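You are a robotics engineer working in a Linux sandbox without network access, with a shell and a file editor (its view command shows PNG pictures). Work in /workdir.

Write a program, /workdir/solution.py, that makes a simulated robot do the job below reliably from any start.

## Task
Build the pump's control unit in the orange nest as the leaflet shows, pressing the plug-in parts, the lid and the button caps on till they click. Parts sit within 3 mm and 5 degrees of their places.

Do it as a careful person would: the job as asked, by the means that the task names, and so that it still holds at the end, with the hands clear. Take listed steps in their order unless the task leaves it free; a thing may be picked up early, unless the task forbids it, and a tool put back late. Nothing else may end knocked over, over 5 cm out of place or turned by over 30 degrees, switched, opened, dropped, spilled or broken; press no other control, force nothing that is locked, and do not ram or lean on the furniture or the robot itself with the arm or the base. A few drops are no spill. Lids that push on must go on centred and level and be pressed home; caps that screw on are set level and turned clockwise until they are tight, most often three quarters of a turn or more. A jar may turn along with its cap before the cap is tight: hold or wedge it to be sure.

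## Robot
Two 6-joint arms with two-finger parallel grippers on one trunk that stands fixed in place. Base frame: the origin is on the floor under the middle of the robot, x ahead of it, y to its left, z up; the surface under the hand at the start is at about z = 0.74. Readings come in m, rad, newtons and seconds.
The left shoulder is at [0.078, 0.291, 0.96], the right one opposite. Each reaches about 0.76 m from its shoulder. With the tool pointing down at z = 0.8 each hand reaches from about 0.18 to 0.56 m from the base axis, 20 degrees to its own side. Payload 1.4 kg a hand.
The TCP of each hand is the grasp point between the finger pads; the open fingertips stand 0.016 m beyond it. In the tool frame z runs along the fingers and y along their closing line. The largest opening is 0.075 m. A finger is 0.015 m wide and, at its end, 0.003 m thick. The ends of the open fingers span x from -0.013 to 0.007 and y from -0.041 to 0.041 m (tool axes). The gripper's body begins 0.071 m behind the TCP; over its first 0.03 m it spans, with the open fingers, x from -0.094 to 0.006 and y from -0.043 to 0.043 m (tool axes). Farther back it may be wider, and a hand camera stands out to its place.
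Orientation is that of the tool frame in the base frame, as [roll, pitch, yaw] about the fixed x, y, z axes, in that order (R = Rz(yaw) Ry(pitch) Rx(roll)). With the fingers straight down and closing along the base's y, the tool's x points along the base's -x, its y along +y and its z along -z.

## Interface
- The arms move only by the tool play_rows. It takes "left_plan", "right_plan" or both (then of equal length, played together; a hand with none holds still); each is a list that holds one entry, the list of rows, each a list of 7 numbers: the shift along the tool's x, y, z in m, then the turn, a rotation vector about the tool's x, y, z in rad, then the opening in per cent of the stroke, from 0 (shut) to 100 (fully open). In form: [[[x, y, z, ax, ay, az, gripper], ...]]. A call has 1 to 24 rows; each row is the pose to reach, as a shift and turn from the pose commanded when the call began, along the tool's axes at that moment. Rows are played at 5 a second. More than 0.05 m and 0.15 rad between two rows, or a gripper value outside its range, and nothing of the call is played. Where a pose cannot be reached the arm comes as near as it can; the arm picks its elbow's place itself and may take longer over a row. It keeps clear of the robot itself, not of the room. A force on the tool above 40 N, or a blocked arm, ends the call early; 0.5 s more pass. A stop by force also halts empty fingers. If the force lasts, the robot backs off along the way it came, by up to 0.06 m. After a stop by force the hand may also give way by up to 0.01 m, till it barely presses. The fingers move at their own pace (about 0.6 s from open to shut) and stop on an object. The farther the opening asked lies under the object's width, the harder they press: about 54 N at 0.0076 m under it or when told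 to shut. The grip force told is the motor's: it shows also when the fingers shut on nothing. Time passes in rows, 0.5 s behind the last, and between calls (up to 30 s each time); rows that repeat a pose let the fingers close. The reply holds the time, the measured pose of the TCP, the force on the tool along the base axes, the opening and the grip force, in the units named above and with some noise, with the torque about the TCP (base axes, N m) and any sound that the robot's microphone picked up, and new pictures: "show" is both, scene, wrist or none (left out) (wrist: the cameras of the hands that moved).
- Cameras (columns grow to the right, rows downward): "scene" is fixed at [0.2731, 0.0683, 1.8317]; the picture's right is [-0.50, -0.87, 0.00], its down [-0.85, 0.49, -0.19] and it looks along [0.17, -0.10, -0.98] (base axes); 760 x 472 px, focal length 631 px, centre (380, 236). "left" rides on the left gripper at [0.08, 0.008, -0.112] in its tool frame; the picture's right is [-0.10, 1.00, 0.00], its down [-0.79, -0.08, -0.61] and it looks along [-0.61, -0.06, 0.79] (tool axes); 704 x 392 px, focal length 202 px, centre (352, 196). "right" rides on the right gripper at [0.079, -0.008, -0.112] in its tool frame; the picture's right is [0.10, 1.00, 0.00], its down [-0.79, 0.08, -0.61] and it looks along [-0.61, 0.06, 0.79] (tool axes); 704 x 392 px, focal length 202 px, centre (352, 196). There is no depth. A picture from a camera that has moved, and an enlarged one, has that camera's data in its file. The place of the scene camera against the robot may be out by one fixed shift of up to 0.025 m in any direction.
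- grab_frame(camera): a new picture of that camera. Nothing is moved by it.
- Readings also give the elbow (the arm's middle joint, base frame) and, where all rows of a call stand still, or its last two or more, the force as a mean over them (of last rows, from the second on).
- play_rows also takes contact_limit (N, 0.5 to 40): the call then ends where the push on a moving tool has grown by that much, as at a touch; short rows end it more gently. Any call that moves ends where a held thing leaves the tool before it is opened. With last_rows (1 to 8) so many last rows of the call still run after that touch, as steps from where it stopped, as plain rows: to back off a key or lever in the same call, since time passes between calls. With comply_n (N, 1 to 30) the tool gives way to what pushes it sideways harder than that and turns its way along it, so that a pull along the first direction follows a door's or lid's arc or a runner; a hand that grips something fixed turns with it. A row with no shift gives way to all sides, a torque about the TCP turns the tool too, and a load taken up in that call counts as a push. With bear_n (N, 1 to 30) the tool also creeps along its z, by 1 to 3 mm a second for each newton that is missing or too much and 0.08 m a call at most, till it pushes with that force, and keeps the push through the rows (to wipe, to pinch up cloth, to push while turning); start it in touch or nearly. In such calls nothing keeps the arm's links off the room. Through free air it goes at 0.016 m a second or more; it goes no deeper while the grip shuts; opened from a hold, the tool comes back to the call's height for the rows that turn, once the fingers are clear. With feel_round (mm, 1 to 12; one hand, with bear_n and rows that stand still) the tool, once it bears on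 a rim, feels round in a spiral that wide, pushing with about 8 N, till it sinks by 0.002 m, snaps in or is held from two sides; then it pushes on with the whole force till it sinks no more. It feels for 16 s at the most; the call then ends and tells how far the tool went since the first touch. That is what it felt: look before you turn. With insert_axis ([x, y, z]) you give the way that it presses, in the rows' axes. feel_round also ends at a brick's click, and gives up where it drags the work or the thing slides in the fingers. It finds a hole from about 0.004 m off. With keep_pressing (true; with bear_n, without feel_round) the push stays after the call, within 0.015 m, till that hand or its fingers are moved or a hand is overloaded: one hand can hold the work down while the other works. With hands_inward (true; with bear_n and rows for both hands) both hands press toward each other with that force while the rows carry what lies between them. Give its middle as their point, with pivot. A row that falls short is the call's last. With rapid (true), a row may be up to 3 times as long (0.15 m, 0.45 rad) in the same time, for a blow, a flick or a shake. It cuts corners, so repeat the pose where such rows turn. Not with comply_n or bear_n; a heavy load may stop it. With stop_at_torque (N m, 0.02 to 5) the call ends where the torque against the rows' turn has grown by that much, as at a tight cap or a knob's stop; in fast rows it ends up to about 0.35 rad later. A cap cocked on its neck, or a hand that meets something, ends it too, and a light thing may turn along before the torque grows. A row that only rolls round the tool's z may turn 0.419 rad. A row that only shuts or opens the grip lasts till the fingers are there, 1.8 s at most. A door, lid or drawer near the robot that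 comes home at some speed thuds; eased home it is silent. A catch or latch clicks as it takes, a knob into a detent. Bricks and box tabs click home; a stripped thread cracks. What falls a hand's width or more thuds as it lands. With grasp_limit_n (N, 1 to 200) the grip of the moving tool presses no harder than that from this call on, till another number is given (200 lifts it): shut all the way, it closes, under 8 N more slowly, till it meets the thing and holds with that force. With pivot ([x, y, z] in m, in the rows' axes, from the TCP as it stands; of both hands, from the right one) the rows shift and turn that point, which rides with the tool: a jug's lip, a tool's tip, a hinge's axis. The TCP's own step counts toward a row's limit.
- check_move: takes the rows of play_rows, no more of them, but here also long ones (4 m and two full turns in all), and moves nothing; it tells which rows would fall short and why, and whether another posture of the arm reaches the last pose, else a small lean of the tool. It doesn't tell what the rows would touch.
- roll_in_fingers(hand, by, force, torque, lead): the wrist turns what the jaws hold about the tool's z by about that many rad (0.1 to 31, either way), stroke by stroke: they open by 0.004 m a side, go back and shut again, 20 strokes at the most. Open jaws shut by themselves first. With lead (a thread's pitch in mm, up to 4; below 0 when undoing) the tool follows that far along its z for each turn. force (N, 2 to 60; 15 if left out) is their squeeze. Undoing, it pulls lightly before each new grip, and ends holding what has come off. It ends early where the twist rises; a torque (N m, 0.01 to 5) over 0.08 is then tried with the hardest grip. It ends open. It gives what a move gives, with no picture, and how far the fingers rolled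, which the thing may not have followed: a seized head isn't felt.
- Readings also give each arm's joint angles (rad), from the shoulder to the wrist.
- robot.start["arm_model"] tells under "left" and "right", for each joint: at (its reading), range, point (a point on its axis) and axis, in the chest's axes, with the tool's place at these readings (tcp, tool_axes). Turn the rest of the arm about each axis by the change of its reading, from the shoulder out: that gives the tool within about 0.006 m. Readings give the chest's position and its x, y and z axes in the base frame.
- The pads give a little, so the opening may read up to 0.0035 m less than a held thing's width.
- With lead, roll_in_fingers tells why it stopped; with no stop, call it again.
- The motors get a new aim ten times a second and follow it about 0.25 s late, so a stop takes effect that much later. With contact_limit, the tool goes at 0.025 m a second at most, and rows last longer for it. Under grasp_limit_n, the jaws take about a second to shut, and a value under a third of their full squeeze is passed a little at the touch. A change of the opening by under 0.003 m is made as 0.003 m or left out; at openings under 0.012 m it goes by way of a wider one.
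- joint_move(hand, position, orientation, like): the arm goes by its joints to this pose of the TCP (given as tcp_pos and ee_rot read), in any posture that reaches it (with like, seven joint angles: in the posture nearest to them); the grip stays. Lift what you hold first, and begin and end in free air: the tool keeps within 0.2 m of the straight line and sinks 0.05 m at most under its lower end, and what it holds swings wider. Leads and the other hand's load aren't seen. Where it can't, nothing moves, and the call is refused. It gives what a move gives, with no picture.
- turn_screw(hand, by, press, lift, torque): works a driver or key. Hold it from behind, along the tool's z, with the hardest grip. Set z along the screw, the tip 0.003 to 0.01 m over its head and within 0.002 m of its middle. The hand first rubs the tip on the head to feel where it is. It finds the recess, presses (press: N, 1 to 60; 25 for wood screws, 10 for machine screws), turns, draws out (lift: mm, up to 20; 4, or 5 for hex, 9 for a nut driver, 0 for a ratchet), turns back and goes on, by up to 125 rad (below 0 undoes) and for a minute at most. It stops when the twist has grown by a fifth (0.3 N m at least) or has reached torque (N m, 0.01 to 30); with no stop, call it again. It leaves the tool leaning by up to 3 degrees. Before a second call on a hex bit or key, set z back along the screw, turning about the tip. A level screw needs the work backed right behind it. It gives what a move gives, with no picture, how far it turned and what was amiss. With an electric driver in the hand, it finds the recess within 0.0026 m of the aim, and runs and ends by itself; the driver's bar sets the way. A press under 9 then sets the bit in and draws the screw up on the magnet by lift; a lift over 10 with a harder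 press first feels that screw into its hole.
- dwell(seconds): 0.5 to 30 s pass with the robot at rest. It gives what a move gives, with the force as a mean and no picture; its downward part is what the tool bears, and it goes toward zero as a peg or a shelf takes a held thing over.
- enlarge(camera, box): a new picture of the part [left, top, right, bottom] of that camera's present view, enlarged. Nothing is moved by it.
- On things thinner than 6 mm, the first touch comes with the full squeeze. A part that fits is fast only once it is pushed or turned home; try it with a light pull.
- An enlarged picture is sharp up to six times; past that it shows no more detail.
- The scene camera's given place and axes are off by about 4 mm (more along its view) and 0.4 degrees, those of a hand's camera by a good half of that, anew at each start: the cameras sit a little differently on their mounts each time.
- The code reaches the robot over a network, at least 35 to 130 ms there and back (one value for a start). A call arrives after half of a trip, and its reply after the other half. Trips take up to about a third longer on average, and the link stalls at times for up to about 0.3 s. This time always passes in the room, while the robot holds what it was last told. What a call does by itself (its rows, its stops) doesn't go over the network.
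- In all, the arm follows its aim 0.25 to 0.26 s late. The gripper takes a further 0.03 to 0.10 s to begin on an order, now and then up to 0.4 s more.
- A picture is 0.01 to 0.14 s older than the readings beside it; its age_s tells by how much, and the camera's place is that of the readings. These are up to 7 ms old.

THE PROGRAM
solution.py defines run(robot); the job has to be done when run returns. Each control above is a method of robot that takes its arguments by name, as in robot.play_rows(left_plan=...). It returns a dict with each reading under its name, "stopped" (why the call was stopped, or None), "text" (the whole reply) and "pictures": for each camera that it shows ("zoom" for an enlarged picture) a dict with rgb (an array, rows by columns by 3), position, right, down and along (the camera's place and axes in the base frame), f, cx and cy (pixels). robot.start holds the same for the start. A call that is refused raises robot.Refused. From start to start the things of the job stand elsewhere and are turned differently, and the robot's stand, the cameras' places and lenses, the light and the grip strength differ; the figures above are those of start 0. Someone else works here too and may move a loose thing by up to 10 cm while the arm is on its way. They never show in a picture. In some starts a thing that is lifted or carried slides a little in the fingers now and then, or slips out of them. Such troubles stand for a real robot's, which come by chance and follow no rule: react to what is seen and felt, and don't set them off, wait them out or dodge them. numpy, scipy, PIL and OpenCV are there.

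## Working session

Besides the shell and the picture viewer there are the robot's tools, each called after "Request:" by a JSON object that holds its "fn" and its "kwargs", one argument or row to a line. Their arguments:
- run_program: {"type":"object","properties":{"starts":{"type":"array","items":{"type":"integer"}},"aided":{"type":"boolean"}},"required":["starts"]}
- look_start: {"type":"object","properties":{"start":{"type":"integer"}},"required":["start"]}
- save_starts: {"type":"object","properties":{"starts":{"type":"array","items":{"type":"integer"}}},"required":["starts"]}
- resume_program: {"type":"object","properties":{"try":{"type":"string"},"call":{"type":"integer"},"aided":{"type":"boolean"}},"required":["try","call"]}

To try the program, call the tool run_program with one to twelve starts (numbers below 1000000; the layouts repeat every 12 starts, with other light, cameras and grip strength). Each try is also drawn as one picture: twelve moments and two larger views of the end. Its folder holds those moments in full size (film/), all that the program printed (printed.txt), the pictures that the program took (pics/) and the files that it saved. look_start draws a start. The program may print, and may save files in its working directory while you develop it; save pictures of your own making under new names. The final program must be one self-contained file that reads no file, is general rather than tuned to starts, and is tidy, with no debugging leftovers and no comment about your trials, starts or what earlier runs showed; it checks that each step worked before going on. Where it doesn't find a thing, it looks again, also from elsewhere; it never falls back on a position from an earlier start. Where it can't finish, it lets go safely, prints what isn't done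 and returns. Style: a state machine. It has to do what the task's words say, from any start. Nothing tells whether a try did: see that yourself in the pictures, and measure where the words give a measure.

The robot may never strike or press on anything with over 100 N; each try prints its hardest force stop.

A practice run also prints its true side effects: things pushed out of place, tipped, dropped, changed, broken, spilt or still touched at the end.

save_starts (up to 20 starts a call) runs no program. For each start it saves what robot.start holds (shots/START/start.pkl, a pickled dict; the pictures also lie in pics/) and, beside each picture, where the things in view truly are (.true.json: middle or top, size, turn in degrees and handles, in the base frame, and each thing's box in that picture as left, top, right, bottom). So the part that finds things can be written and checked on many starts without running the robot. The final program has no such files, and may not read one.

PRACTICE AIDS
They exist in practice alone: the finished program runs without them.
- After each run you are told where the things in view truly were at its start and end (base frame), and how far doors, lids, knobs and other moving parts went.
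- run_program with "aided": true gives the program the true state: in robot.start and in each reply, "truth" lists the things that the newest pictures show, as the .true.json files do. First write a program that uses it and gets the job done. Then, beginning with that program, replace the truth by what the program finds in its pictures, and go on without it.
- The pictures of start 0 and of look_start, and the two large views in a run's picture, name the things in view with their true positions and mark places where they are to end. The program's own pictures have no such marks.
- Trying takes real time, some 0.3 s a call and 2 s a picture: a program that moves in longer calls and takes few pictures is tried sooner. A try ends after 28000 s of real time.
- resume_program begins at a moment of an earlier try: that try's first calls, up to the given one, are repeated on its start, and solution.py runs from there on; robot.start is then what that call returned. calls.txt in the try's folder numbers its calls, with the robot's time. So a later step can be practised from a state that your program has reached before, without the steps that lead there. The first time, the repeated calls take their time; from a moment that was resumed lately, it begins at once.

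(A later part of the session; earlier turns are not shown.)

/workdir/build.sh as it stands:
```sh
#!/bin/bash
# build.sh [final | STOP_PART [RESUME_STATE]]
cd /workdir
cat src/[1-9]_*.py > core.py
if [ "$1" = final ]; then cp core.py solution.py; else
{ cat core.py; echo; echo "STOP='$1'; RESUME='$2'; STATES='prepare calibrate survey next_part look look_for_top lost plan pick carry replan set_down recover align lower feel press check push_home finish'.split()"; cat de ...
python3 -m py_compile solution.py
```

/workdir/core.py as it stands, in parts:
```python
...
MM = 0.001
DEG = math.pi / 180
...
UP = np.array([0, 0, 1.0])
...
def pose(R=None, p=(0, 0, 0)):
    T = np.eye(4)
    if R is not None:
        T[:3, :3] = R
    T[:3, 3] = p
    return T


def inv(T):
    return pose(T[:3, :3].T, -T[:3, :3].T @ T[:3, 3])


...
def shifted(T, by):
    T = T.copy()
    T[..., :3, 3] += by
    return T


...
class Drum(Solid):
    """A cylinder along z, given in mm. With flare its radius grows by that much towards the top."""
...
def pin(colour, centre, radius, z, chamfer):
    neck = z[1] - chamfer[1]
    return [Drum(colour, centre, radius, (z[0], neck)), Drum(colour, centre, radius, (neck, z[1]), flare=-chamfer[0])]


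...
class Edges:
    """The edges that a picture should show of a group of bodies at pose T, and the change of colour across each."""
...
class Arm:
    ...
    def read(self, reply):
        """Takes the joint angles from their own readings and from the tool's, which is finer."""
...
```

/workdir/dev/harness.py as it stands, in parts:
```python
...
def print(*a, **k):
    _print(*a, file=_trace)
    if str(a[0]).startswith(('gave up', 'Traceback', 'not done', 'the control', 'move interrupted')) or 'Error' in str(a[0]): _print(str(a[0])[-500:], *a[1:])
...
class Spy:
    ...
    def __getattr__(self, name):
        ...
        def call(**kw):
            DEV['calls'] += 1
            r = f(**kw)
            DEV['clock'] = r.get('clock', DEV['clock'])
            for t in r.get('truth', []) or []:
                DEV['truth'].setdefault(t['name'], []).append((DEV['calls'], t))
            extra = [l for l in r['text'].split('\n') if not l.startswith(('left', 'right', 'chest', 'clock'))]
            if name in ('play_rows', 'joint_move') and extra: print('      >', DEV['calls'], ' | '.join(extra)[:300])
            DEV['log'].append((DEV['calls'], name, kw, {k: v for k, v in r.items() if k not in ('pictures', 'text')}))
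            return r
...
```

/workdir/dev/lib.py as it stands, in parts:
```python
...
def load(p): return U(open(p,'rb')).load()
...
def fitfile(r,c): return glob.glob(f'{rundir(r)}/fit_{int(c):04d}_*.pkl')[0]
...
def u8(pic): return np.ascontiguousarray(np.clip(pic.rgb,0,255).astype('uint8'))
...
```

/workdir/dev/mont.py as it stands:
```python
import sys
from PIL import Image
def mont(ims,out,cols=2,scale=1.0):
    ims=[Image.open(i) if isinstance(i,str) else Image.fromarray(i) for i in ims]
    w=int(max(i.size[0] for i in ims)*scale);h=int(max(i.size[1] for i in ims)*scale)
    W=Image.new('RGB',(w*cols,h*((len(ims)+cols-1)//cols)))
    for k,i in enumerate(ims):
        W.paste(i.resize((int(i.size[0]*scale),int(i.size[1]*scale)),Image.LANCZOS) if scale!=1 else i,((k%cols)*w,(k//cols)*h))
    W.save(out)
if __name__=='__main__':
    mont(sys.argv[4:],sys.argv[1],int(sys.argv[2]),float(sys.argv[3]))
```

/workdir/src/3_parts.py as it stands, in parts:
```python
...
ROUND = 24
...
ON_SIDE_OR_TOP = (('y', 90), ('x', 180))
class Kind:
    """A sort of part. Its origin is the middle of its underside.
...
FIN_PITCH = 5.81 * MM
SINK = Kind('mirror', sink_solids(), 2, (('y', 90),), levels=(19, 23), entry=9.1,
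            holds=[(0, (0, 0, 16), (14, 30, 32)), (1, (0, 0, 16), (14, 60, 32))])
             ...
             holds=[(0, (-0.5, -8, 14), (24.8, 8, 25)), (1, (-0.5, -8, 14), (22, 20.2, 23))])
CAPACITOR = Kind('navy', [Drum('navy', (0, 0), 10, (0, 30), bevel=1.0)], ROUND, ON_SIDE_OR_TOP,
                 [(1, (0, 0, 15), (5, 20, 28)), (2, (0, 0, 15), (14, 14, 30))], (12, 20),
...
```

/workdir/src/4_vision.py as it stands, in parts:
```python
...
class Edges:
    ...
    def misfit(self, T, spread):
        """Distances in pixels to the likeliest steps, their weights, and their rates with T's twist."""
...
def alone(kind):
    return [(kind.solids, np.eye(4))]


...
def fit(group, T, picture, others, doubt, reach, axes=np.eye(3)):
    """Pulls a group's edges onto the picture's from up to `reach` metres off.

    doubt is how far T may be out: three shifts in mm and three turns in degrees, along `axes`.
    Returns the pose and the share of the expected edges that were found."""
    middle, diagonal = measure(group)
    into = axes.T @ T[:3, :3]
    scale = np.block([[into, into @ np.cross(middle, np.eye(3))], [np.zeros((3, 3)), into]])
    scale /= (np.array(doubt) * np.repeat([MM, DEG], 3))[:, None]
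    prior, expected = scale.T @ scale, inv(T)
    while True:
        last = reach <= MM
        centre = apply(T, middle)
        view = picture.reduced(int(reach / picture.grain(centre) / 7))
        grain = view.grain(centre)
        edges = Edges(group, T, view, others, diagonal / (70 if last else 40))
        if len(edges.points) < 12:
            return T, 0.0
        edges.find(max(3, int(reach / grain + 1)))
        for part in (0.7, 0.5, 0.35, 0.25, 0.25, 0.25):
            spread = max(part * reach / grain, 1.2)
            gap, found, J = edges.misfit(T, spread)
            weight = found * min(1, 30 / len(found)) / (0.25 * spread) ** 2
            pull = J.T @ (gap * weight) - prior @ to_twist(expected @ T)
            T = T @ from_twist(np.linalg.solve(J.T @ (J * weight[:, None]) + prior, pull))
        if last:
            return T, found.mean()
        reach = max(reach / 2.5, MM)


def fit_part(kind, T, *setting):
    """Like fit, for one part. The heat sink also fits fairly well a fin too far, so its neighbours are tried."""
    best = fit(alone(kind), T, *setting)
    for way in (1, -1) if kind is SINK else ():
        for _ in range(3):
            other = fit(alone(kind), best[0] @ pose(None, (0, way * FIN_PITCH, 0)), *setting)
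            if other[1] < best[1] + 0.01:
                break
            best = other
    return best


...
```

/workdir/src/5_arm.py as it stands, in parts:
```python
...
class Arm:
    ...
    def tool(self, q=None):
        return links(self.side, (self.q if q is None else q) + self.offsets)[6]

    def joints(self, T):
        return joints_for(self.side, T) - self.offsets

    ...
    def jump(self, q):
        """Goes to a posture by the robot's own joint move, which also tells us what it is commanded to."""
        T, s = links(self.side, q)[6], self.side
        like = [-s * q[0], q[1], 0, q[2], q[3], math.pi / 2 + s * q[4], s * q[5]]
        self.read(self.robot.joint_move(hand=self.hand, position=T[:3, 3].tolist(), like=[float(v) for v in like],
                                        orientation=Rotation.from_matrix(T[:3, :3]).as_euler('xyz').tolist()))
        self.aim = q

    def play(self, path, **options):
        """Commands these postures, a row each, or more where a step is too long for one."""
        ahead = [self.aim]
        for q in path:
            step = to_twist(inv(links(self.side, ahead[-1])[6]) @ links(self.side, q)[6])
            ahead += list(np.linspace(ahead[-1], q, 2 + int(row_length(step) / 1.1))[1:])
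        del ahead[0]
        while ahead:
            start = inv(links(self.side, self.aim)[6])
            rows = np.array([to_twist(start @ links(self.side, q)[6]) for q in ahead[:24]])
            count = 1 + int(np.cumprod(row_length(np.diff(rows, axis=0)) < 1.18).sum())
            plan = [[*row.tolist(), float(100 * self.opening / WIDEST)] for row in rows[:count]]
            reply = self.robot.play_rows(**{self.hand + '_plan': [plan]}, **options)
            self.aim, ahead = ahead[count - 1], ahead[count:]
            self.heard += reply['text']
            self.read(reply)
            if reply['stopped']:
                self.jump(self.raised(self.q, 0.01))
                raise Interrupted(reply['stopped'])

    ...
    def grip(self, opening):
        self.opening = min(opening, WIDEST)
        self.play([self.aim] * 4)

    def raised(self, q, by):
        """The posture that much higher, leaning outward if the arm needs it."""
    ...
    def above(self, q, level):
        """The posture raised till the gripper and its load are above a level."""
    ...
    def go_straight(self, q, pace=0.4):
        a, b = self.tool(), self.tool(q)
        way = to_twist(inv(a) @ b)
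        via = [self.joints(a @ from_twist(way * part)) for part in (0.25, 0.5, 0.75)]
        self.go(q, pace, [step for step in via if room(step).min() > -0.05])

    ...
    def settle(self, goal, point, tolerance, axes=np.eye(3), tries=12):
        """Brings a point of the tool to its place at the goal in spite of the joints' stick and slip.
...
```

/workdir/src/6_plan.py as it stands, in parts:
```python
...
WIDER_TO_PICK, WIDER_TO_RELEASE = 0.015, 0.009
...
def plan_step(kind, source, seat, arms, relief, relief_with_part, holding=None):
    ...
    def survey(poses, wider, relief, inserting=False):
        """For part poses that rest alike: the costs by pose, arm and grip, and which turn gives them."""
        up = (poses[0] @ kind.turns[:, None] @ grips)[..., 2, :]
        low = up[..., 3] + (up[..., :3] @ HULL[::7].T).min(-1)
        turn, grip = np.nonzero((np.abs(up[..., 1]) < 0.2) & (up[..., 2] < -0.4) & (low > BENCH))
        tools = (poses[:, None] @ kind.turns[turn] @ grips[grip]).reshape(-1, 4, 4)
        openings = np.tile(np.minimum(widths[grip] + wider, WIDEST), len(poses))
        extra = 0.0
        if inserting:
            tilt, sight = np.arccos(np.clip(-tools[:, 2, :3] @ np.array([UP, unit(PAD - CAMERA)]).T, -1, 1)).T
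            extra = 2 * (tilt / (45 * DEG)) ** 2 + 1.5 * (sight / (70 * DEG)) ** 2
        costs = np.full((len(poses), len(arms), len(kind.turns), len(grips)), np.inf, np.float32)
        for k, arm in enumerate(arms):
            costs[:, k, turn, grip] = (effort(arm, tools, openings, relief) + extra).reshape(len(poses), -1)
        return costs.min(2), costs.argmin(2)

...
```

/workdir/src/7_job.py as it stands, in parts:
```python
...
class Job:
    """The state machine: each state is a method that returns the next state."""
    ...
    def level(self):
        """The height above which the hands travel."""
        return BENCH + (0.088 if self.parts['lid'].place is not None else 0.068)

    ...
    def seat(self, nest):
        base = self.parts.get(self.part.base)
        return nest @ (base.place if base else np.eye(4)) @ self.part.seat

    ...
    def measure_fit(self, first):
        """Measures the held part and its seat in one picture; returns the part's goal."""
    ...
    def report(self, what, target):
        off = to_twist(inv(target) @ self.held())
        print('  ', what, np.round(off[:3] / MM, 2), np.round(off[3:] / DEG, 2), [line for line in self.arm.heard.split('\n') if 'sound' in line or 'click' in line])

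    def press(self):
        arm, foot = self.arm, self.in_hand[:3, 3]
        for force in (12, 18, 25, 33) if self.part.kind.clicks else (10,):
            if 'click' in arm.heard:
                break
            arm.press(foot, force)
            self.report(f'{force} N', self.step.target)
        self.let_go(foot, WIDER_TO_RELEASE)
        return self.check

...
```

```bash
cd /workdir && cut -c1-200 runs/014_start3/trace.txt | grep -v "fit [0-9]* sight" | head -150
```

```text
[0 0s 0r] prepare 
[2 3s 3r] calibrate 
      fit 6 recognise/metal=0.86
      fit 7 find_fingers/hidden=0.75
      fit 29 recognise/metal=0.65
      fit 30 find_fingers/hidden=0.82
       left [-0.07  0.3   0.43  3.33  1.33 -1.88] [ 0.62  0.38  1.81  3.26  1.85 -1.8 ]
       right [ 0.29  0.65  0.07  3.5  -0.95 -2.2 ] [ 1.68 -0.45 -2.41 -2.11  0.58  0.15]
       nest [504.49 102.56 748.4 ] -89.9 14 rms [1.51 1.13 0.99] [0.17 0.18 0.19]
[46 104s 106r] survey 
      fit 50 recognise/blue=0.69 recognise/black=0.48
      fit 48 recognise/green=0.60
[60 130s 134r] next_part 
[60 130s 134r] plan case
      left w=3 [303 371 770] tilt 5 q [ 12  20 134  19  -5 -39] -> SEAT [502 169 778] tilt 5 q [-15  57  64  50   0  17]
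[60 130s 136r] pick case
      fit 62 find_again/black=0.76
[67 149s 150r] carry case
      fit 70 see_held/black=0.43
[70 154s 157r] align case
      fit 71 see_station/metal=0.73
   off [ 0.35 -0.01  9.01] [ 0.82  0.25 -0.21] gap 2.6
   lowered [-0.15 -1.28  1.97] [ 0.46  0.2  -0.18] []
   6 N [-2.37 -0.66 -2.71] [ 0.52  0.61 -0.03] []
      fit 82 see_station/metal=0.65 see_held/black=0.45
[84 179s 188r] press case
   10 N [-2.89 -0.33 -5.23] [0.61 0.83 0.04] []
[89 188s 196r] check case
case: check [-0.13  0.1   0.  ] [ 0.29 -0.34  0.33] 0.74
      fit 91 see_station/metal=0.63 check/black=0.74
[91 190s 198r] next_part case
[91 190s 198r] look heat sink
      fit 93 recognise/mirror=0.76
[93 193s 204r] plan heat sink
      left w=60 [458 491 763] tilt -5 q [ 20  60  64  55   2 -43] -> SEAT [504 156 774] tilt -5 q [-24  61  60  57   3 -63]
[93 193s 205r] pick heat sink
      fit 95 find_again/mirror=0.64
[103 215s 224r] carry heat sink
      fit 106 see_held/mirror=0.53
[106 220s 233r] align heat sink
      fit 107 see_station/black=0.66
   off [-1.27  0.26  8.12] [-0.26  0.32 -0.12] gap 4.3
      fit 110 see_station/black=0.63 see_held/mirror=0.50
   off [-0.23  0.41  8.11] [-0.67  0.25 -0.14] gap 3.5
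   lowered [0.32 1.52 3.67] [-0.35  0.08 -0.11] []
   6 N [-0.97  1.05  1.29] [-0.35  0.32 -0.17] []
      fit 119 see_station/black=0.63 see_held/mirror=0.51
[121 250s 272r] press heat sink
   12 N [-1.19  1.61 -0.79] [-0.22  0.57 -0.38] []
   18 N [-2.53  1.94 -2.71] [-0.1   0.67 -0.57] []
   25 N [-3.    2.42 -5.11] [ 0.12  0.82 -0.96] []
   33 N [ -2.36   5.91 -11.39] [ 0.92  0.7  -1.15] []
[129 268s 292r] check heat sink
heat sink: check [ 0.07  0.26 -0.41] [-0.19 -0.32 -0.65] 0.73
      fit 131 see_station/black=0.51 check/mirror=0.73
[131 269s 294r] next_part heat sink
[131 269s 294r] plan board
      left w=20 [552 281 771] tilt 5 q [-1 68 45 58  0 22] -> SEAT [497  97 787] tilt 5 q [-28  59  58  56  -6 -60]
[131 269s 295r] pick board
      fit 133 find_again/green=0.71
[139 287s 307r] carry board
      fit 142 see_held/green=0.55
[142 293s 316r] align board
      fit 143 see_station/black=0.67
   off [0.57 0.94 8.29] [-0.52  0.11 -0.01] gap 3.9
   lowered [-0.38 -1.21 -0.08] [-1.11  0.34  0.01] []
   6 N [ 0.36 -1.1  -1.05] [-1.17  0.2  -0.  ] []
      fit 150 see_station/black=0.62 see_held/green=0.56
[152 310s 339r] press board
   10 N [ 0.78 -1.39 -2.81] [-1.44 -0.29 -0.04] []
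[157 319s 348r] check board
board: check [-0.22 -0.35  0.27] [-0.79 -0.12  0.06] 0.63
      fit 159 see_station/black=0.61 check/green=0.63
[159 321s 351r] next_part board
[159 321s 351r] look capacitor
      fit 163 recognise/navy=0.53
[163 331s 361r] look_for_top capacitor
      fit 165 find_again/navy=0.55
[165 334s 364r] plan capacitor
      right w=20 [ 604 -272  758] tilt 40 q [  9  56  76  15 -29 -41] -> SEAT [471  62 792] tilt -50 q [ 58  76  47  50 -49  96]
[165 334s 366r] pick capacitor
      fit 167 find_again/navy=0.43
[167 338s 369r] lost capacitor
[170 343s 374r] look capacitor
      fit 172 recognise/navy=0.54
[172 345s 377r] look_for_top capacitor
      fit 174 find_again/navy=0.55
[174 348s 380r] plan capacitor
      right w=20 [ 605 -272  758] tilt 40 q [  9  56  76  15 -29 -41] -> SEAT [471  62 792] tilt -50 q [ 58  76  47  50 -49  96]
[174 348s 382r] pick capacitor
      fit 176 find_again/navy=0.44
[176 352s 385r] lost capacitor
[179 357s 390r] look capacitor
      fit 181 recognise/navy=0.52
[181 359s 392r] look_for_top capacitor
      fit 183 find_again/navy=0.55
[183 362s 396r] plan capacitor
      right w=20 [ 604 -272  758] tilt 40 q [  9  56  76  15 -29 -41] -> SEAT [471  62 792] tilt -50 q [ 58  76  47  50 -49  96]
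[183 362s 397r] pick capacitor
      fit 185 find_again/navy=0.45
[185 366s 401r] lost capacitor
[187 369s 405r] look capacitor
      fit 189 recognise/navy=0.51
[189 371s 407r] look_for_top capacitor
      fit 191 find_again/navy=0.54
[191 374s 411r] plan capacitor
      right w=20 [ 604 -272  758] tilt 40 q [  9  56  76  15 -29 -41] -> SEAT [471  62 792] tilt -50 q [ 58  76  47  50 -49  96]
[191 374s 412r] pick capacitor
      fit 193 find_again/navy=0.44
[193 378s 416r] lost capacitor
[196 383s 420r] look capacitor
      fit 198 recognise/navy=0.51
[198 385s 423r] look_for_top capacitor
      fit 200 find_again/navy=0.54
[200 388s 427r] plan capacitor
      right w=20 [ 605 -272  758] tilt 40 q [  9  57  76  15 -29 -41] -> SEAT [471  62 792] tilt -50 q [ 58  76  47  50 -49  96]
[200 388s 428r] pick capacitor
      fit 202 find_again/navy=0.44
[202 392s 431r] lost capacitor
[205 397s 436r] look capacitor
      fit 207 recognise/navy=0.54
[207 399s 439r] look_for_top capacitor
      fit 209 find_again/navy=0.55
[209 402s 443r] plan capacitor
      right w=20 [ 605 -273  758] tilt 40 q [  9  57  76  15 -29 -41] -> SEAT [471  62 792] tilt -50 q [ 58  76  47  50 -49  96]
[209 402s 444r] pick capacitor
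      fit 211 find_again/navy=0.44
[211 406s 448r] lost capacitor
[214 411s 453r] look capacitor
      fit 216 recognise/navy=0.53
[216 413s 456r] look_for_top capacitor
      fit 218 find_again/navy=0.55
[218 416s 459r] plan capacitor
      right w=20 [ 605 -272  758] tilt 40 q [  9  57  76  15 -29 -41] -> SEAT [471  62 792] tilt -50 q [ 58  76  47  50 -49  96]
[218 416s 461r] pick capacitor
      fit 220 find_again/navy=0.44
[220 420s 464r] lost capacitor
[222 423s 468r] look capacitor
      fit 224 recognise/navy=0.52
[224 426s 471r] look_for_top capacitor
      fit 226 find_again/navy=0.55
[226 429s 475r] plan capacitor
      right w=20 [ 605 -272  758] tilt 40 q [  9  57  76  15 -29 -41] -> SEAT [471  62 792] tilt -50 q [ 58  76  47  50 -49  96]
[226 429s 476r] pick capacitor
      fit 228 find_again/navy=0.44
[228 432s 480r] lost capacitor
[231 437s 485r] look capacitor
      fit 233 recognise/navy=0.52
[233 440s 488r] look_for_top capacitor
      fit 235 find_again/navy=0.54
```

```bash
cd /workdir && cut -c1-200 runs/014_start5/trace.txt | grep -v "fit [0-9]* sight" | head -150
```

```text
[0 0s 0r] prepare 
[2 3s 3r] calibrate 
      fit 6 recognise/metal=0.70
      fit 7 find_fingers/hidden=0.76
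      fit 31 recognise/metal=0.66
      fit 32 find_fingers/hidden=0.80
       left [-0.11  0.31 -0.36 -1.39  0.13  1.89] [-1.73 -0.21 -1.56  1.85  0.15 -1.96]
       right [-1.14  0.51 -0.18 -0.53  1.81  0.08] [ 2.54  1.07 -4.48  0.21 -1.83 -1.07]
       nest [577.23 147.68 748.4 ] -90.3 14 rms [1.33 1.15 0.54] [0.1  0.22 0.2 ]
[47 103s 104r] survey 
      fit 51 recognise/blue=0.58 recognise/black=0.46
      fit 49 recognise/green=0.54
[61 130s 133r] next_part 
[61 130s 133r] plan case
      left w=3 [490 397 769] tilt -0 q [ 11  58  66  57   0 -25] -> SEAT [527 138 777] tilt -0 q [-14  57  66  58   0 102]
[61 130s 135r] pick case
      fit 63 find_again/black=0.72
[69 150s 151r] carry case
      fit 72 see_held/black=0.67
[72 157s 159r] align case
      fit 73 see_station/metal=0.74
   off [ 1.43 -0.78  9.  ] [-0.42  0.24 -0.22] gap 3.3
      fit 79 see_station/metal=0.75 see_held/black=0.63
   off [-0.19  0.22  9.01] [-0.31  0.2  -0.01] gap 4.7
   lowered [-1.48 -0.87  1.91] [-0.66  0.24  0.17] []
   6 N [-2.29 -2.69 -0.95] [-1.08  0.42  0.19] []
      fit 83 see_station/metal=0.74 see_held/black=0.64
[85 178s 186r] press case
   10 N [-2.31 -3.98 -1.67] [-1.17  0.44  0.17] []
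[90 188s 196r] check case
case: check [-0.64 -0.48  0.54] [-0.06  0.04  0.03] 0.77
      fit 92 see_station/metal=0.70 check/black=0.77
[92 190s 198r] next_part case
[92 190s 198r] look heat sink
      fit 94 recognise/mirror=0.76
[94 194s 203r] plan heat sink
      left w=60 [423 523 762] tilt 15 q [32 43 96 27  1  1] -> SEAT [577 207 773] tilt 15 q [-10  71  38  70 -15 -82]
[94 194s 204r] pick heat sink
      fit 96 find_again/mirror=0.69
[102 212s 221r] carry heat sink
      fit 105 see_held/mirror=0.67
[105 219s 231r] align heat sink
      fit 106 see_station/black=0.65
   off [-1.06 -1.05  8.11] [-0.14  0.6  -0.14] gap 4.5
      fit 109 see_station/black=0.63 see_held/mirror=0.64
   off [-1.21  1.15  8.09] [ 0.12  0.54 -0.22] gap 2.5
      fit 115 see_station/black=0.64 see_held/mirror=0.62
   off [-0.21 -0.23  8.11] [-0.51  0.33 -0.  ] gap 3.4
   lowered [-0.65  0.26  2.32] [-0.09  0.33 -0.02] []
   6 N [-0.52  1.06  1.58] [0.1  0.31 0.01] []
      fit 122 see_station/black=0.64 see_held/mirror=0.64
[124 250s 275r] press heat sink
   12 N [0.2  1.64 0.75] [0.21 0.3  0.03] []
   18 N [ 0.58  2.71 -0.51] [0.4  0.14 0.03] []
   25 N [ 0.89  5.4  -3.02] [ 0.85 -0.13 -0.04] []
      > 128 stops so far: 1 | stopped in row 10 (left hand): the arm was blocked (hand on something outside); the commanded pose is now the measured one
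      > 129 stops so far: 1
move interrupted: stopped in row 10 (left hand): the arm was blocked (hand on something outside); the commanded pose is now the measured one
[129 260s 290r] recover heat sink
      > 130 stops so far: 1
      > 131 stops so far: 1
[131 264s 293r] lost heat sink
      > 132 stops so far: 1
[133 266s 296r] look heat sink
      > 134 stops so far: 1
      fit 135 recognise/mirror=0.11
[136 269s 301r] look heat sink
      > 137 stops so far: 1
      fit 138 recognise/mirror=0.12
[139 272s 306r] look heat sink
      > 140 stops so far: 1
      fit 141 recognise/mirror=0.15
[142 276s 311r] look heat sink
      > 143 stops so far: 1
      > 144 stops so far: 1
      > 145 stops so far: 1
      > 146 stops so far: 1
      fit 147 recognise/mirror=0.01
[148 290s 325r] look heat sink
      > 149 stops so far: 1
      fit 150 recognise/mirror=0.14
[151 294s 330r] look heat sink
      > 152 stops so far: 1
      fit 153 recognise/mirror=0.29
[154 297s 335r] look heat sink
      > 155 stops so far: 1
      fit 156 recognise/mirror=0.28
[157 300s 341r] look heat sink
      > 158 stops so far: 1
      fit 159 recognise/mirror=0.52
[159 303s 344r] plan heat sink
gave up: no way to grip the heat sink
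```

```bash
cd /workdir && python3 dev/lib.py 014_start3 163 165 167 167r 119 150
```

```text
(no output)
```

View /workdir/v/o.png

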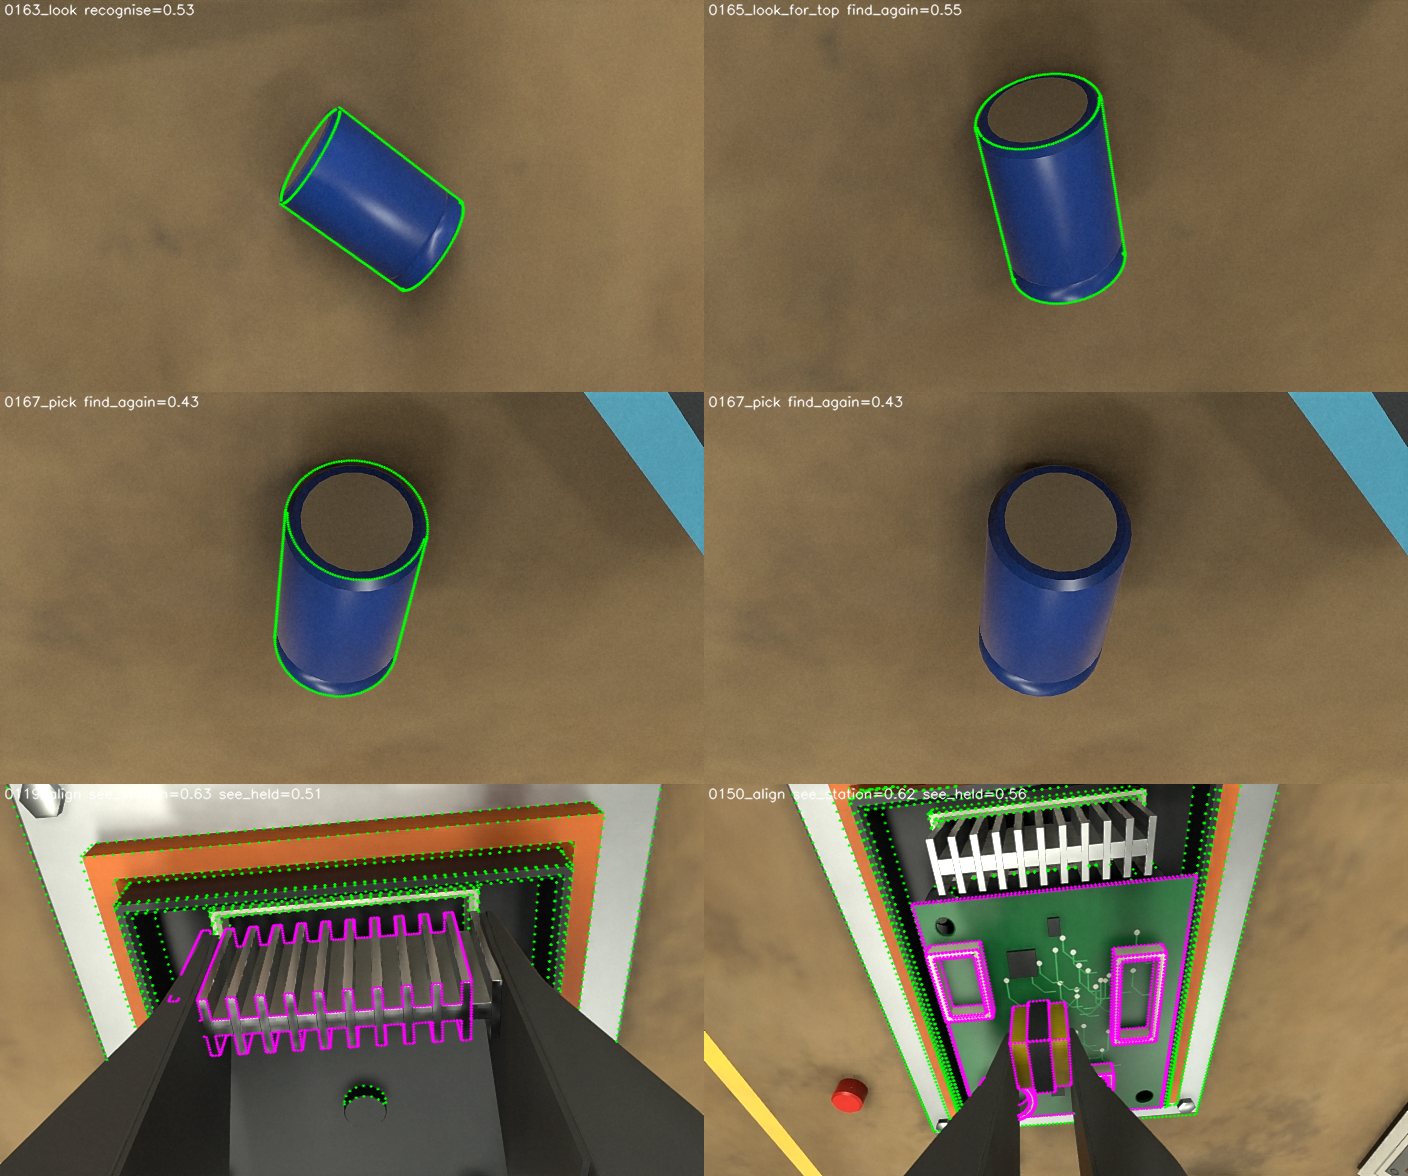

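```bash
cd /workdir/dev && cat > crop.py <<'EOF'
from lib import *
# crop.py RUN CALL cx cy half [gamma] ...
a=sys.argv[1:];ims=[]
while a:
    r,c,x,y,h=a[:5];a=a[5:]
    raw=c.endswith('r');f=fitfile(r,c.rstrip('r'));pic,fs=load(f);h=int(h);k=350/h
    im=cv2.getRectSubPix(u8(pic),(2*h,2*h),(float(x),float(y)));im=cv2.resize(im,(700,700),interpolation=cv2.INTER_CUBIC)
    im=(255*(im/255)**0.6).astype('uint8')
    if not raw:
        best={}
        for f in fs:
            key=(f[7],f[0][-1][0][0].colour)
            if key not in best or f[6][1]>=best[key][6][1]: best[key]=f
        for f,col in zip(best.values(),[(0,255,0),(255,0,255),(0,255,255)]*3):
            e=Edges(f[0],f[6][0],pic,f[2],0.0008)
            for u in (e.uv-(float(x)+0.5-h,float(y)+0.5-h))*k: cv2.circle(im,(int(u[0]*8),int(u[1]*8)),8,col,-1,cv2.LINE_AA,3)
    ims.append(im)
mont(ims,'/workdir/v/o.png',2,1.0)
EOF
python3 crop.py 014_start3 163 372 200 110 014_start3 165 345 190 125 014_start3 167 352 190 125
```

```text
(no output)
```

View /workdir/v/o.png

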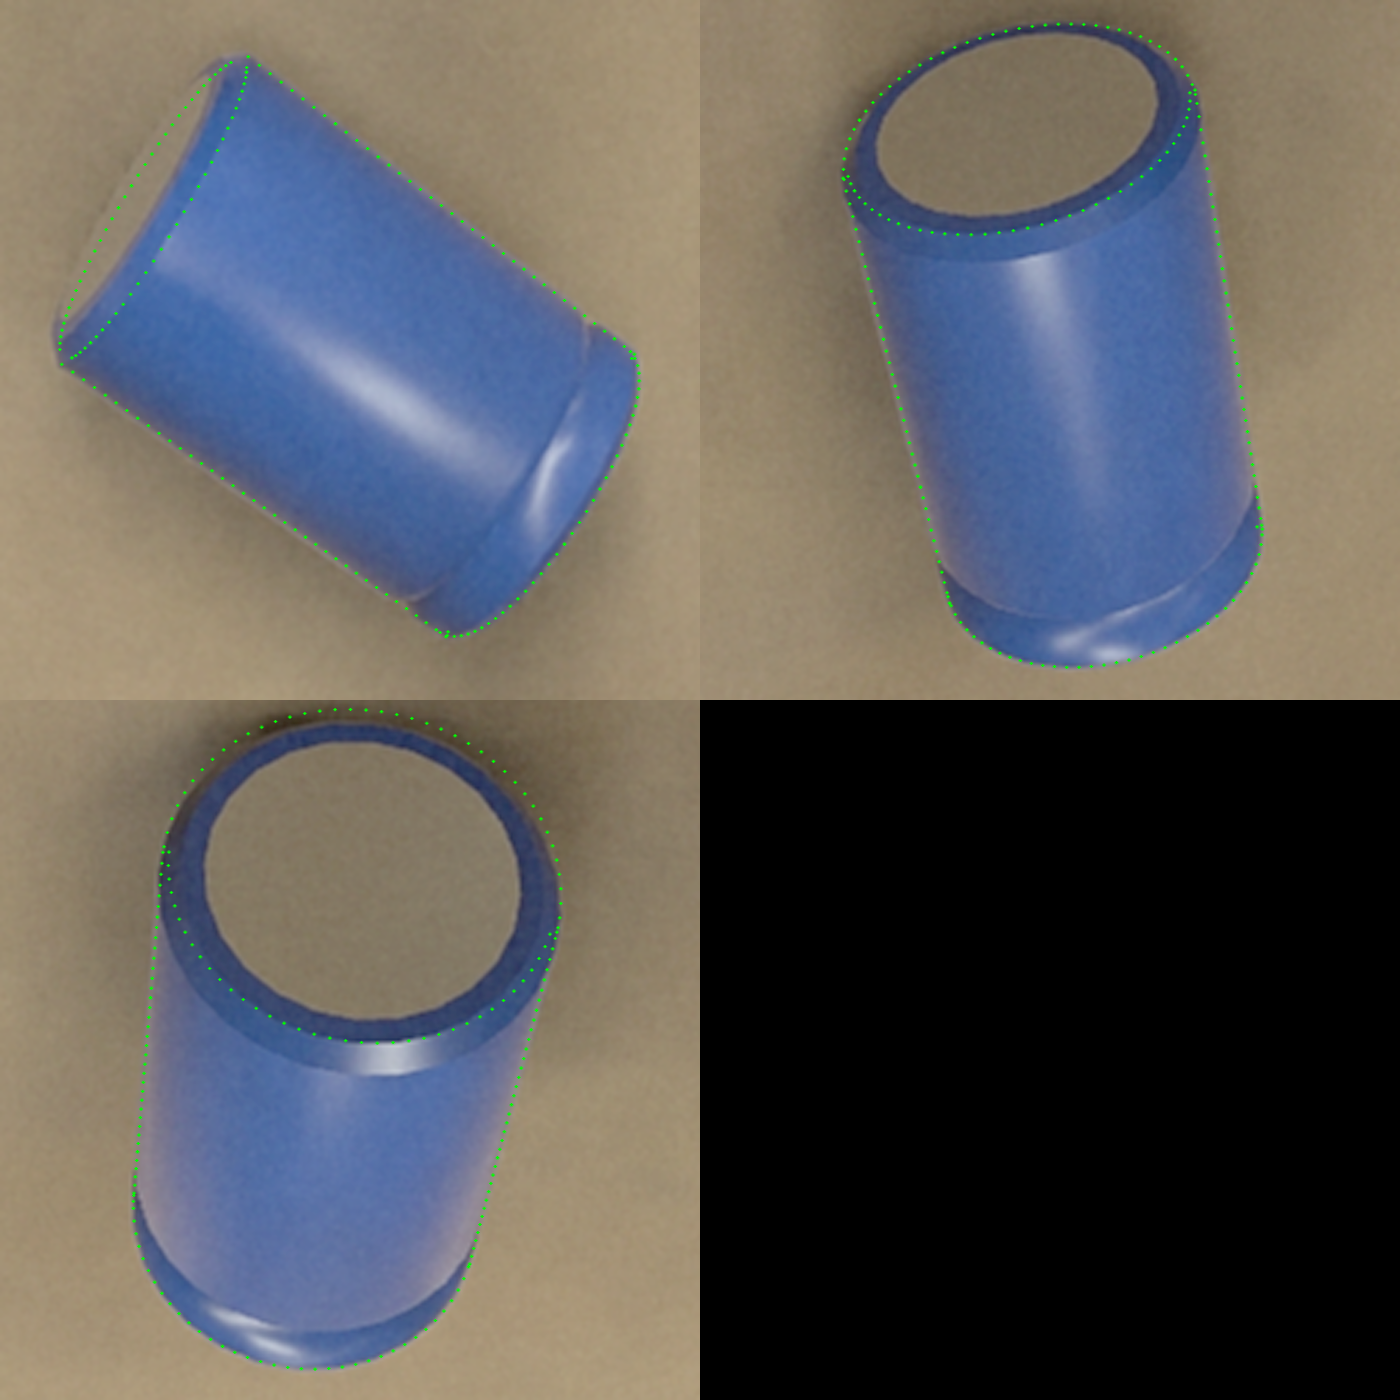

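```bash
cd /workdir && python3 - <<'EOF'
p='src/3_parts.py';s=open(p).read()
s=s.replace("""CAPACITOR = Kind('navy', [Drum('navy', (0, 0), 10, (0, 30), bevel=1.0)], ROUND, ON_SIDE_OR_TOP,""","""CAPACITOR = Kind('navy', [Drum('navy', (0, 0), 9.2, (0, 0.9), flare=0.8), *pin('navy', (0, 0), 10, (0.9, 29.9), (1, 1)),
                          Drum('mirror', (0, 0), 7.9, (29.9, 30))], ROUND, ON_SIDE_OR_TOP,""")
s=s.replace("levels=(19, 23), entry=9.1,","levels=(19, 23), entry=9.1, clicks=False,")
open(p,'w').write(s)
p='src/4_vision.py';s=open(p).read()
s=s.replace("            return T, found.mean()\n","            return T, edges.misfit(T, max(0.5 * MM / grain, 1.2))[1].mean()\n")
s=s.replace('''def fit_part(kind, T, *setting):
    """Like fit, for one part. The heat sink also fits fairly well a fin too far, so its neighbours are tried."""
    best = fit(alone(kind), T, *setting)
    for way in (1, -1) if kind is SINK else ():
        for _ in range(3):
            other = fit(alone(kind), best[0] @ pose(None, (0, way * FIN_PITCH, 0)), *setting)
''','''def fit_part(kind, T, picture, others, doubt, reach, axes=np.eye(3)):
    """Like fit, for one part. The heat sink also fits fairly well a fin too far, so its neighbours are tried."""
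    setting = picture, others, doubt, reach, axes
    best = fit(alone(kind), T, *setting)
    for way in (1, -1) if kind is SINK and np.linalg.norm(T[:3, 1] @ axes * doubt[:3]) > 2 else ():
        for _ in range(3):
            other = fit(alone(kind), best[0] @ pose(None, (0, way * FIN_PITCH, 0)), *setting)
''')
open(p,'w').write(s)
p='src/7_job.py';s=open(p).read()
s=s.replace("for force in (12, 18, 25, 33) if self.part.kind.clicks else (10,):","for force in (12, 18, 25, 33) if self.part.kind.clicks else ():")
open(p,'w').write(s)
p='dev/harness.py';s=open(p).read()
s=s.replace("('left', 'right', 'chest', 'clock')","('left', 'right', 'chest', 'clock', 'stops so far')")
open(p,'w').write(s)
EOF
./build.sh '' /workdir/runs/014_start3/state_0159.pkl; ls runs/014_start3/state*|tr '\n' ' ' | sed 's/runs.014_start3.state_//g'
```

```text
0000.pkl 0002.pkl 0046.pkl 0060.pkl 0067.pkl 0070.pkl 0084.pkl 0089.pkl 0091.pkl 0093.pkl 0103.pkl 0106.pkl 0121.pkl 0129.pkl 0131.pkl 0139.pkl 0142.pkl 0152.pkl 0157.pkl 0159.pkl 0163.pkl 0165.pkl 0167.pkl 0170.pkl 0172.pkl 0174.pkl 0176.pkl 0179.pkl 0181.pkl 0183.pkl 0185.pkl 0187.pkl 0189.pkl 0191.pkl 0193.pkl 0196.pkl 0198.pkl 0200.pkl 0202.pkl 0205.pkl 0207.pkl 0209.pkl 0211.pkl 0214.pkl 0216.pkl 0218.pkl 0220.pkl 0222.pkl 0224.pkl 0226.pkl 0228.pkl 0231.pkl 0233.pkl 0235.pkl 0237.pkl 0239.pkl 0241.pkl 0243.pkl 0245.pkl 0247.pkl 0249.pkl 0251.pkl 0253.pkl 0256.pkl 0258.pkl 0260.pkl 0262.pkl 0265.pkl 0267.pkl 0269.pkl 0271.pkl 0274.pkl 0276.pkl 0278.pkl 0280.pkl 0283.pkl 0285.pkl 0287.pkl 0289.pkl 0292.pkl 0294.pkl 0296.pkl 0298.pkl 0301.pkl 0303.pkl 0305.pkl 
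```

Request:
{"fn": "resume_program", "kwargs": {
  "try": "runs/014_start3",
  "call": 159,
  "aided": true
}}

```text
start 3: the program ran to its end; ended at 578 s after 134 calls; force stops 0; side effects: none; picture: runs/015_start3/film.png
truly, at the start (base frame, m): black case middle [0.29, 0.307, 0.75], turned -119.0 degrees; heat sink middle [0.477, 0.483, 0.756], turned 155.0 degrees; circuit board middle [0.569, 0.283, 0.754], turned 19.0 degrees; capacitor middle [0.632, -0.285, 0.75], turned -42.0 degrees; relay middle [0.475, -0.034, 0.746], turned 90.0 degrees; fuse carrier middle [0.438, -0.117, 0.746], turned 101.0 degrees; number display middle [0.35, -0.125, 0.749], turned -70.0 degrees; blue lid middle [0.608, -0.159, 0.763], turned -88.0 degrees; red button cap middle [0.405, 0.037, 0.746], turned -48.0 degrees; yellow button cap middle [0.467, -0.226, 0.746], turned -51.0 degrees; white button cap middle [0.591, -0.411, 0.746], turned -83.0 degrees; white button cap middle [0.518, -0.258, 0.746], turned 23.0 degrees
truly, at the end (base frame, m): black case middle [0.521, 0.1, 0.758], turned -90.0 degrees; heat sink middle [0.521, 0.153, 0.768], turned 90.0 degrees; circuit board middle [0.521, 0.09, 0.771], turned -90.0 degrees; capacitor middle [0.494, 0.057, 0.774], turned 152.0 degrees; relay middle [0.475, -0.034, 0.746], turned 90.0 degrees; fuse carrier middle [0.438, -0.117, 0.746], turned 101.0 degrees; number display middle [0.35, -0.125, 0.749], turned -70.0 degrees; blue lid middle [0.608, -0.159, 0.763], turned -88.0 degrees; red button cap middle [0.405, 0.037, 0.746], turned -48.0 degrees; yellow button cap middle [0.467, -0.226, 0.746], turned -51.0 degrees; white button cap middle [0.591, -0.411, 0.746], turned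 -83.0 degrees; white button cap middle [0.518, -0.258, 0.746], turned 23.0 degrees; leaflet middle [0.825, 0.128, 0.873], turned -91.0 degrees; relay carton middle [0.84, -0.42, 0.785], turned -97.0 degrees
move interrupted: stopped in row 12 (right hand): the arm was blocked; the commanded pose is now the measured one
gave up: too many surveys for the capacitor
```

```bash
cd /workdir && cut -c1-200 runs/015_start3/trace.txt | head -50; python3 - <<'EOF'
import pickle
L,T=pickle.load(open('runs/015_start3/log.pkl','rb'))
for c,t in T['capacitor'][:12]: print(c,t['centre'],t['tilt'])
EOF
```

```text
[159 0s 299r] look capacitor
      fit 163 recognise/navy=0.59
[163 331s 308r] look_for_top capacitor
      fit 165 find_again/navy=0.80
[165 334s 311r] plan capacitor
      right w=20 [ 603 -271  758] tilt 40 q [  9  56  77  15 -29 -41] -> SEAT [471  62 792] tilt -50 q [ 58  76  47  50 -49  96]
[165 334s 313r] pick capacitor
      fit 167 find_again/navy=0.71
[172 348s 325r] carry capacitor
      fit 176 see_held/navy=0.59
[176 357s 336r] align capacitor
      fit 177 see_station/green=0.62
   off [-1.55 -1.89  5.99] [ 0.25  1.12 -0.02] gap 5.8
      fit 187 see_station/green=0.59 see_held/navy=0.54
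   off [-0.12  4.86  6.04] [ 1.21  3.66 -0.05] gap 0.9
      fit 204 see_station/green=0.60 see_held/navy=0.56
   off [ 2.65 -0.09  6.03] [ 0.18 -0.09 -0.  ] gap 4.1
      fit 219 see_station/green=0.59 see_held/navy=0.60
   off [ 0.75 -0.62  6.02] [ 0.08  0.47 -0.01] gap 5.6
   lowered [-0.08 -1.48  2.7 ] [-0.14  0.34  0.03] []
   6 N [-1.27 -1.03 -0.93] [-0.14  0.43  0.24] []
      fit 226 see_station/green=0.59 see_held/navy=0.53
[228 454s 499r] press capacitor
   12 N [-3.07 -0.67 -5.31] [-0.3   0.95  0.44] []
      > 230 heard: snap
   18 N [ -5.06  -0.83 -11.96] [-0.46  1.66  0.55] []
      > 231 stopped in row 12 (right hand): the arm was blocked; the commanded pose is now the measured one
move interrupted: stopped in row 12 (right hand): the arm was blocked; the commanded pose is now the measured one
[232 464s 516r] recover capacitor
[234 468s 523r] lost capacitor
[236 470s 526r] look capacitor
[236 470s 526r] survey capacitor
      fit 249 recognise/blue=0.78
[251 496s 557r] look capacitor
[251 496s 557r] survey capacitor
      fit 266 recognise/blue=0.76
[266 528s 592r] look capacitor
[266 528s 592r] survey capacitor
      fit 268 recognise/blue=0.27
      fit 277 recognise/blue=0.79
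[280 554s 623r] look capacitor
[280 554s 623r] survey capacitor
      fit 291 recognise/blue=0.80
[293 578s 653r] look capacitor
[293 578s 653r] survey capacitor
gave up: too many surveys for the capacitor
160 [0.632, -0.285, 0.75] 90
161 [0.632, -0.285, 0.75] 90
162 [0.632, -0.285, 0.75] 90
163 [0.632, -0.285, 0.75] 90
164 [0.632, -0.285, 0.75] 90
165 [0.632, -0.285, 0.75] 90
166 [0.632, -0.285, 0.75] 90
167 [0.632, -0.285, 0.75] 90
168 [0.632, -0.285, 0.75] 90
169 [0.632, -0.285, 0.75] 90
170 [0.632, -0.285, 0.75] 90
171 [0.633, -0.284, 0.75] 90
```

```bash
cd /workdir
sed -i 's|cat dev/harness.py; }|[ -n "$EXP" ] \&\& cat dev/$EXP.py; cat dev/harness.py; }|' build.sh
python3 - <<'EOF'
p='src/6_plan.py';s=open(p).read()
s=s.replace("extra = 2 * (tilt / (45 * DEG)) ** 2","extra = 7 * (tilt / (45 * DEG)) ** 2")
open(p,'w').write(s)
p='src/5_arm.py';s=open(p).read()
s=s.replace("""                self.jump(self.raised(self.q, 0.01))
""","""                self.aim = self.q
""")
open(p,'w').write(s)
EOF
cat > dev/e1.py <<'EOF'

OFFS={'capacitor':(2.5,0),'relay':(0,2.5),'fuse carrier':(-2,-2),'display':(2,2),'lid':(2.5,-1),'red cap':(0,2),'yellow cap':(2,0),'first white cap':(0,0),'second white cap':(-3,0)}
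_align=Job.align
def align(self):
    part, kind, arm = self.part, self.part.kind, self.arm
    if not kind.clicks: return _align(self)
    self.station = self.nest
    target = self.measure_fit(True)
    lever = max(kind.radius / MM, 20) * DEG
    for shot in range(2):
        foot = self.in_hand[:3, 3]
        hover = shifted(target, (kind.entry + 4*MM) * UP+np.r_[OFFS[part.name],0]*MM) @ inv(self.in_hand)
        if shot == 0: arm.go_straight(arm.joints(hover), 0.3)
        arm.settle(hover, foot, (0.7,0.7,2,1,1,10 if kind.round else 0.6/lever), tries=8)
        target = self.measure_fit(False)
    arm.heard=''
    self.report('hover',target)
    down=(arm.tool()[:3,:3].T@-UP).tolist()
    r=self.robot.play_rows(**{arm.hand+'_plan':[[[0,0,0,0,0,0,0]]*3]},bear_n=15,feel_round=4,insert_axis=down)
    arm.read(r);print(r['text'].split('\n')[0:20]);arm.heard+=r['text']
    self.report('felt',target)
    self.measure_fit(False);self.report('seen',self.seat(self.station))
    for f in (22,30):
        if 'snap' in arm.heard: break
        r=self.robot.play_rows(**{arm.hand+'_plan':[[[0,0,0,0,0,0,0]]*8]},bear_n=f,insert_axis=down,feel_round=1)
        arm.read(r);print(r[arm.hand+'_contact_force']);arm.heard+=r['text']
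        self.report(f'bear {f}',target)
    arm.aim=arm.q+0
    part.pose=self.seat(self.station)
    r=self.robot.play_rows(**{arm.hand+'_plan':[[[0,0,0,0,0,0,0]]*3]});arm.read(r);print(r[arm.hand+'_contact_force']);self.report('rest',target)
    arm.grip(self.step.width+WIDER_TO_RELEASE);self.report if 0 else None
    arm.load, self.in_hand = np.zeros((0, 3)), None
    arm.go_straight(arm.raised(arm.q, 0.03), 0.25)
    arm.jump(arm.above(arm.q,self.level()))
    return self.check
align.__name__='align';Job.align=align
EOF
EXP=e1 ./build.sh '' /workdir/runs/014_start3/state_0159.pkl
```

```text
(no output)
```

Request:
{"fn": "resume_program", "kwargs": {
  "try": "runs/014_start3",
  "call": 159,
  "aided": true
}}

```text
start 3: the program ran to its end; ended at 1861 s after 663 calls; force stops 0; side effects: none; picture: runs/016_start3/film.png
truly, at the start (base frame, m): black case middle [0.29, 0.307, 0.75], turned -119.0 degrees; heat sink middle [0.477, 0.483, 0.756], turned 155.0 degrees; circuit board middle [0.569, 0.283, 0.754], turned 19.0 degrees; capacitor middle [0.632, -0.285, 0.75], turned -42.0 degrees; relay middle [0.475, -0.034, 0.746], turned 90.0 degrees; fuse carrier middle [0.438, -0.117, 0.746], turned 101.0 degrees; number display middle [0.35, -0.125, 0.749], turned -70.0 degrees; blue lid middle [0.608, -0.159, 0.763], turned -88.0 degrees; red button cap middle [0.405, 0.037, 0.746], turned -48.0 degrees; yellow button cap middle [0.467, -0.226, 0.746], turned -51.0 degrees; white button cap middle [0.591, -0.411, 0.746], turned -83.0 degrees; white button cap middle [0.518, -0.258, 0.746], turned 23.0 degrees
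truly, at the end (base frame, m): black case middle [0.519, 0.099, 0.758], turned -90.0 degrees; circuit board middle [0.52, 0.089, 0.771], turned -90.0 degrees; capacitor middle [0.492, 0.055, 0.774], turned -112.0 degrees; fuse carrier middle [0.514, 0.057, 0.768], turned 90.0 degrees; number display middle [0.548, 0.101, 0.777], turned -90.0 degrees; blue lid middle [0.529, 0.099, 0.786], turned -90.0 degrees; red button cap middle [0.51, 0.157, 0.806], turned -44.0 degrees; yellow button cap middle [0.5, 0.115, 0.807], turned -69.0 degrees; white button cap middle [0.507, 0.067, 0.804], turned -34.0 degrees; white button cap middle [0.517, 0.099, 0.804], turned 51.0 degrees
the control unit is built
```

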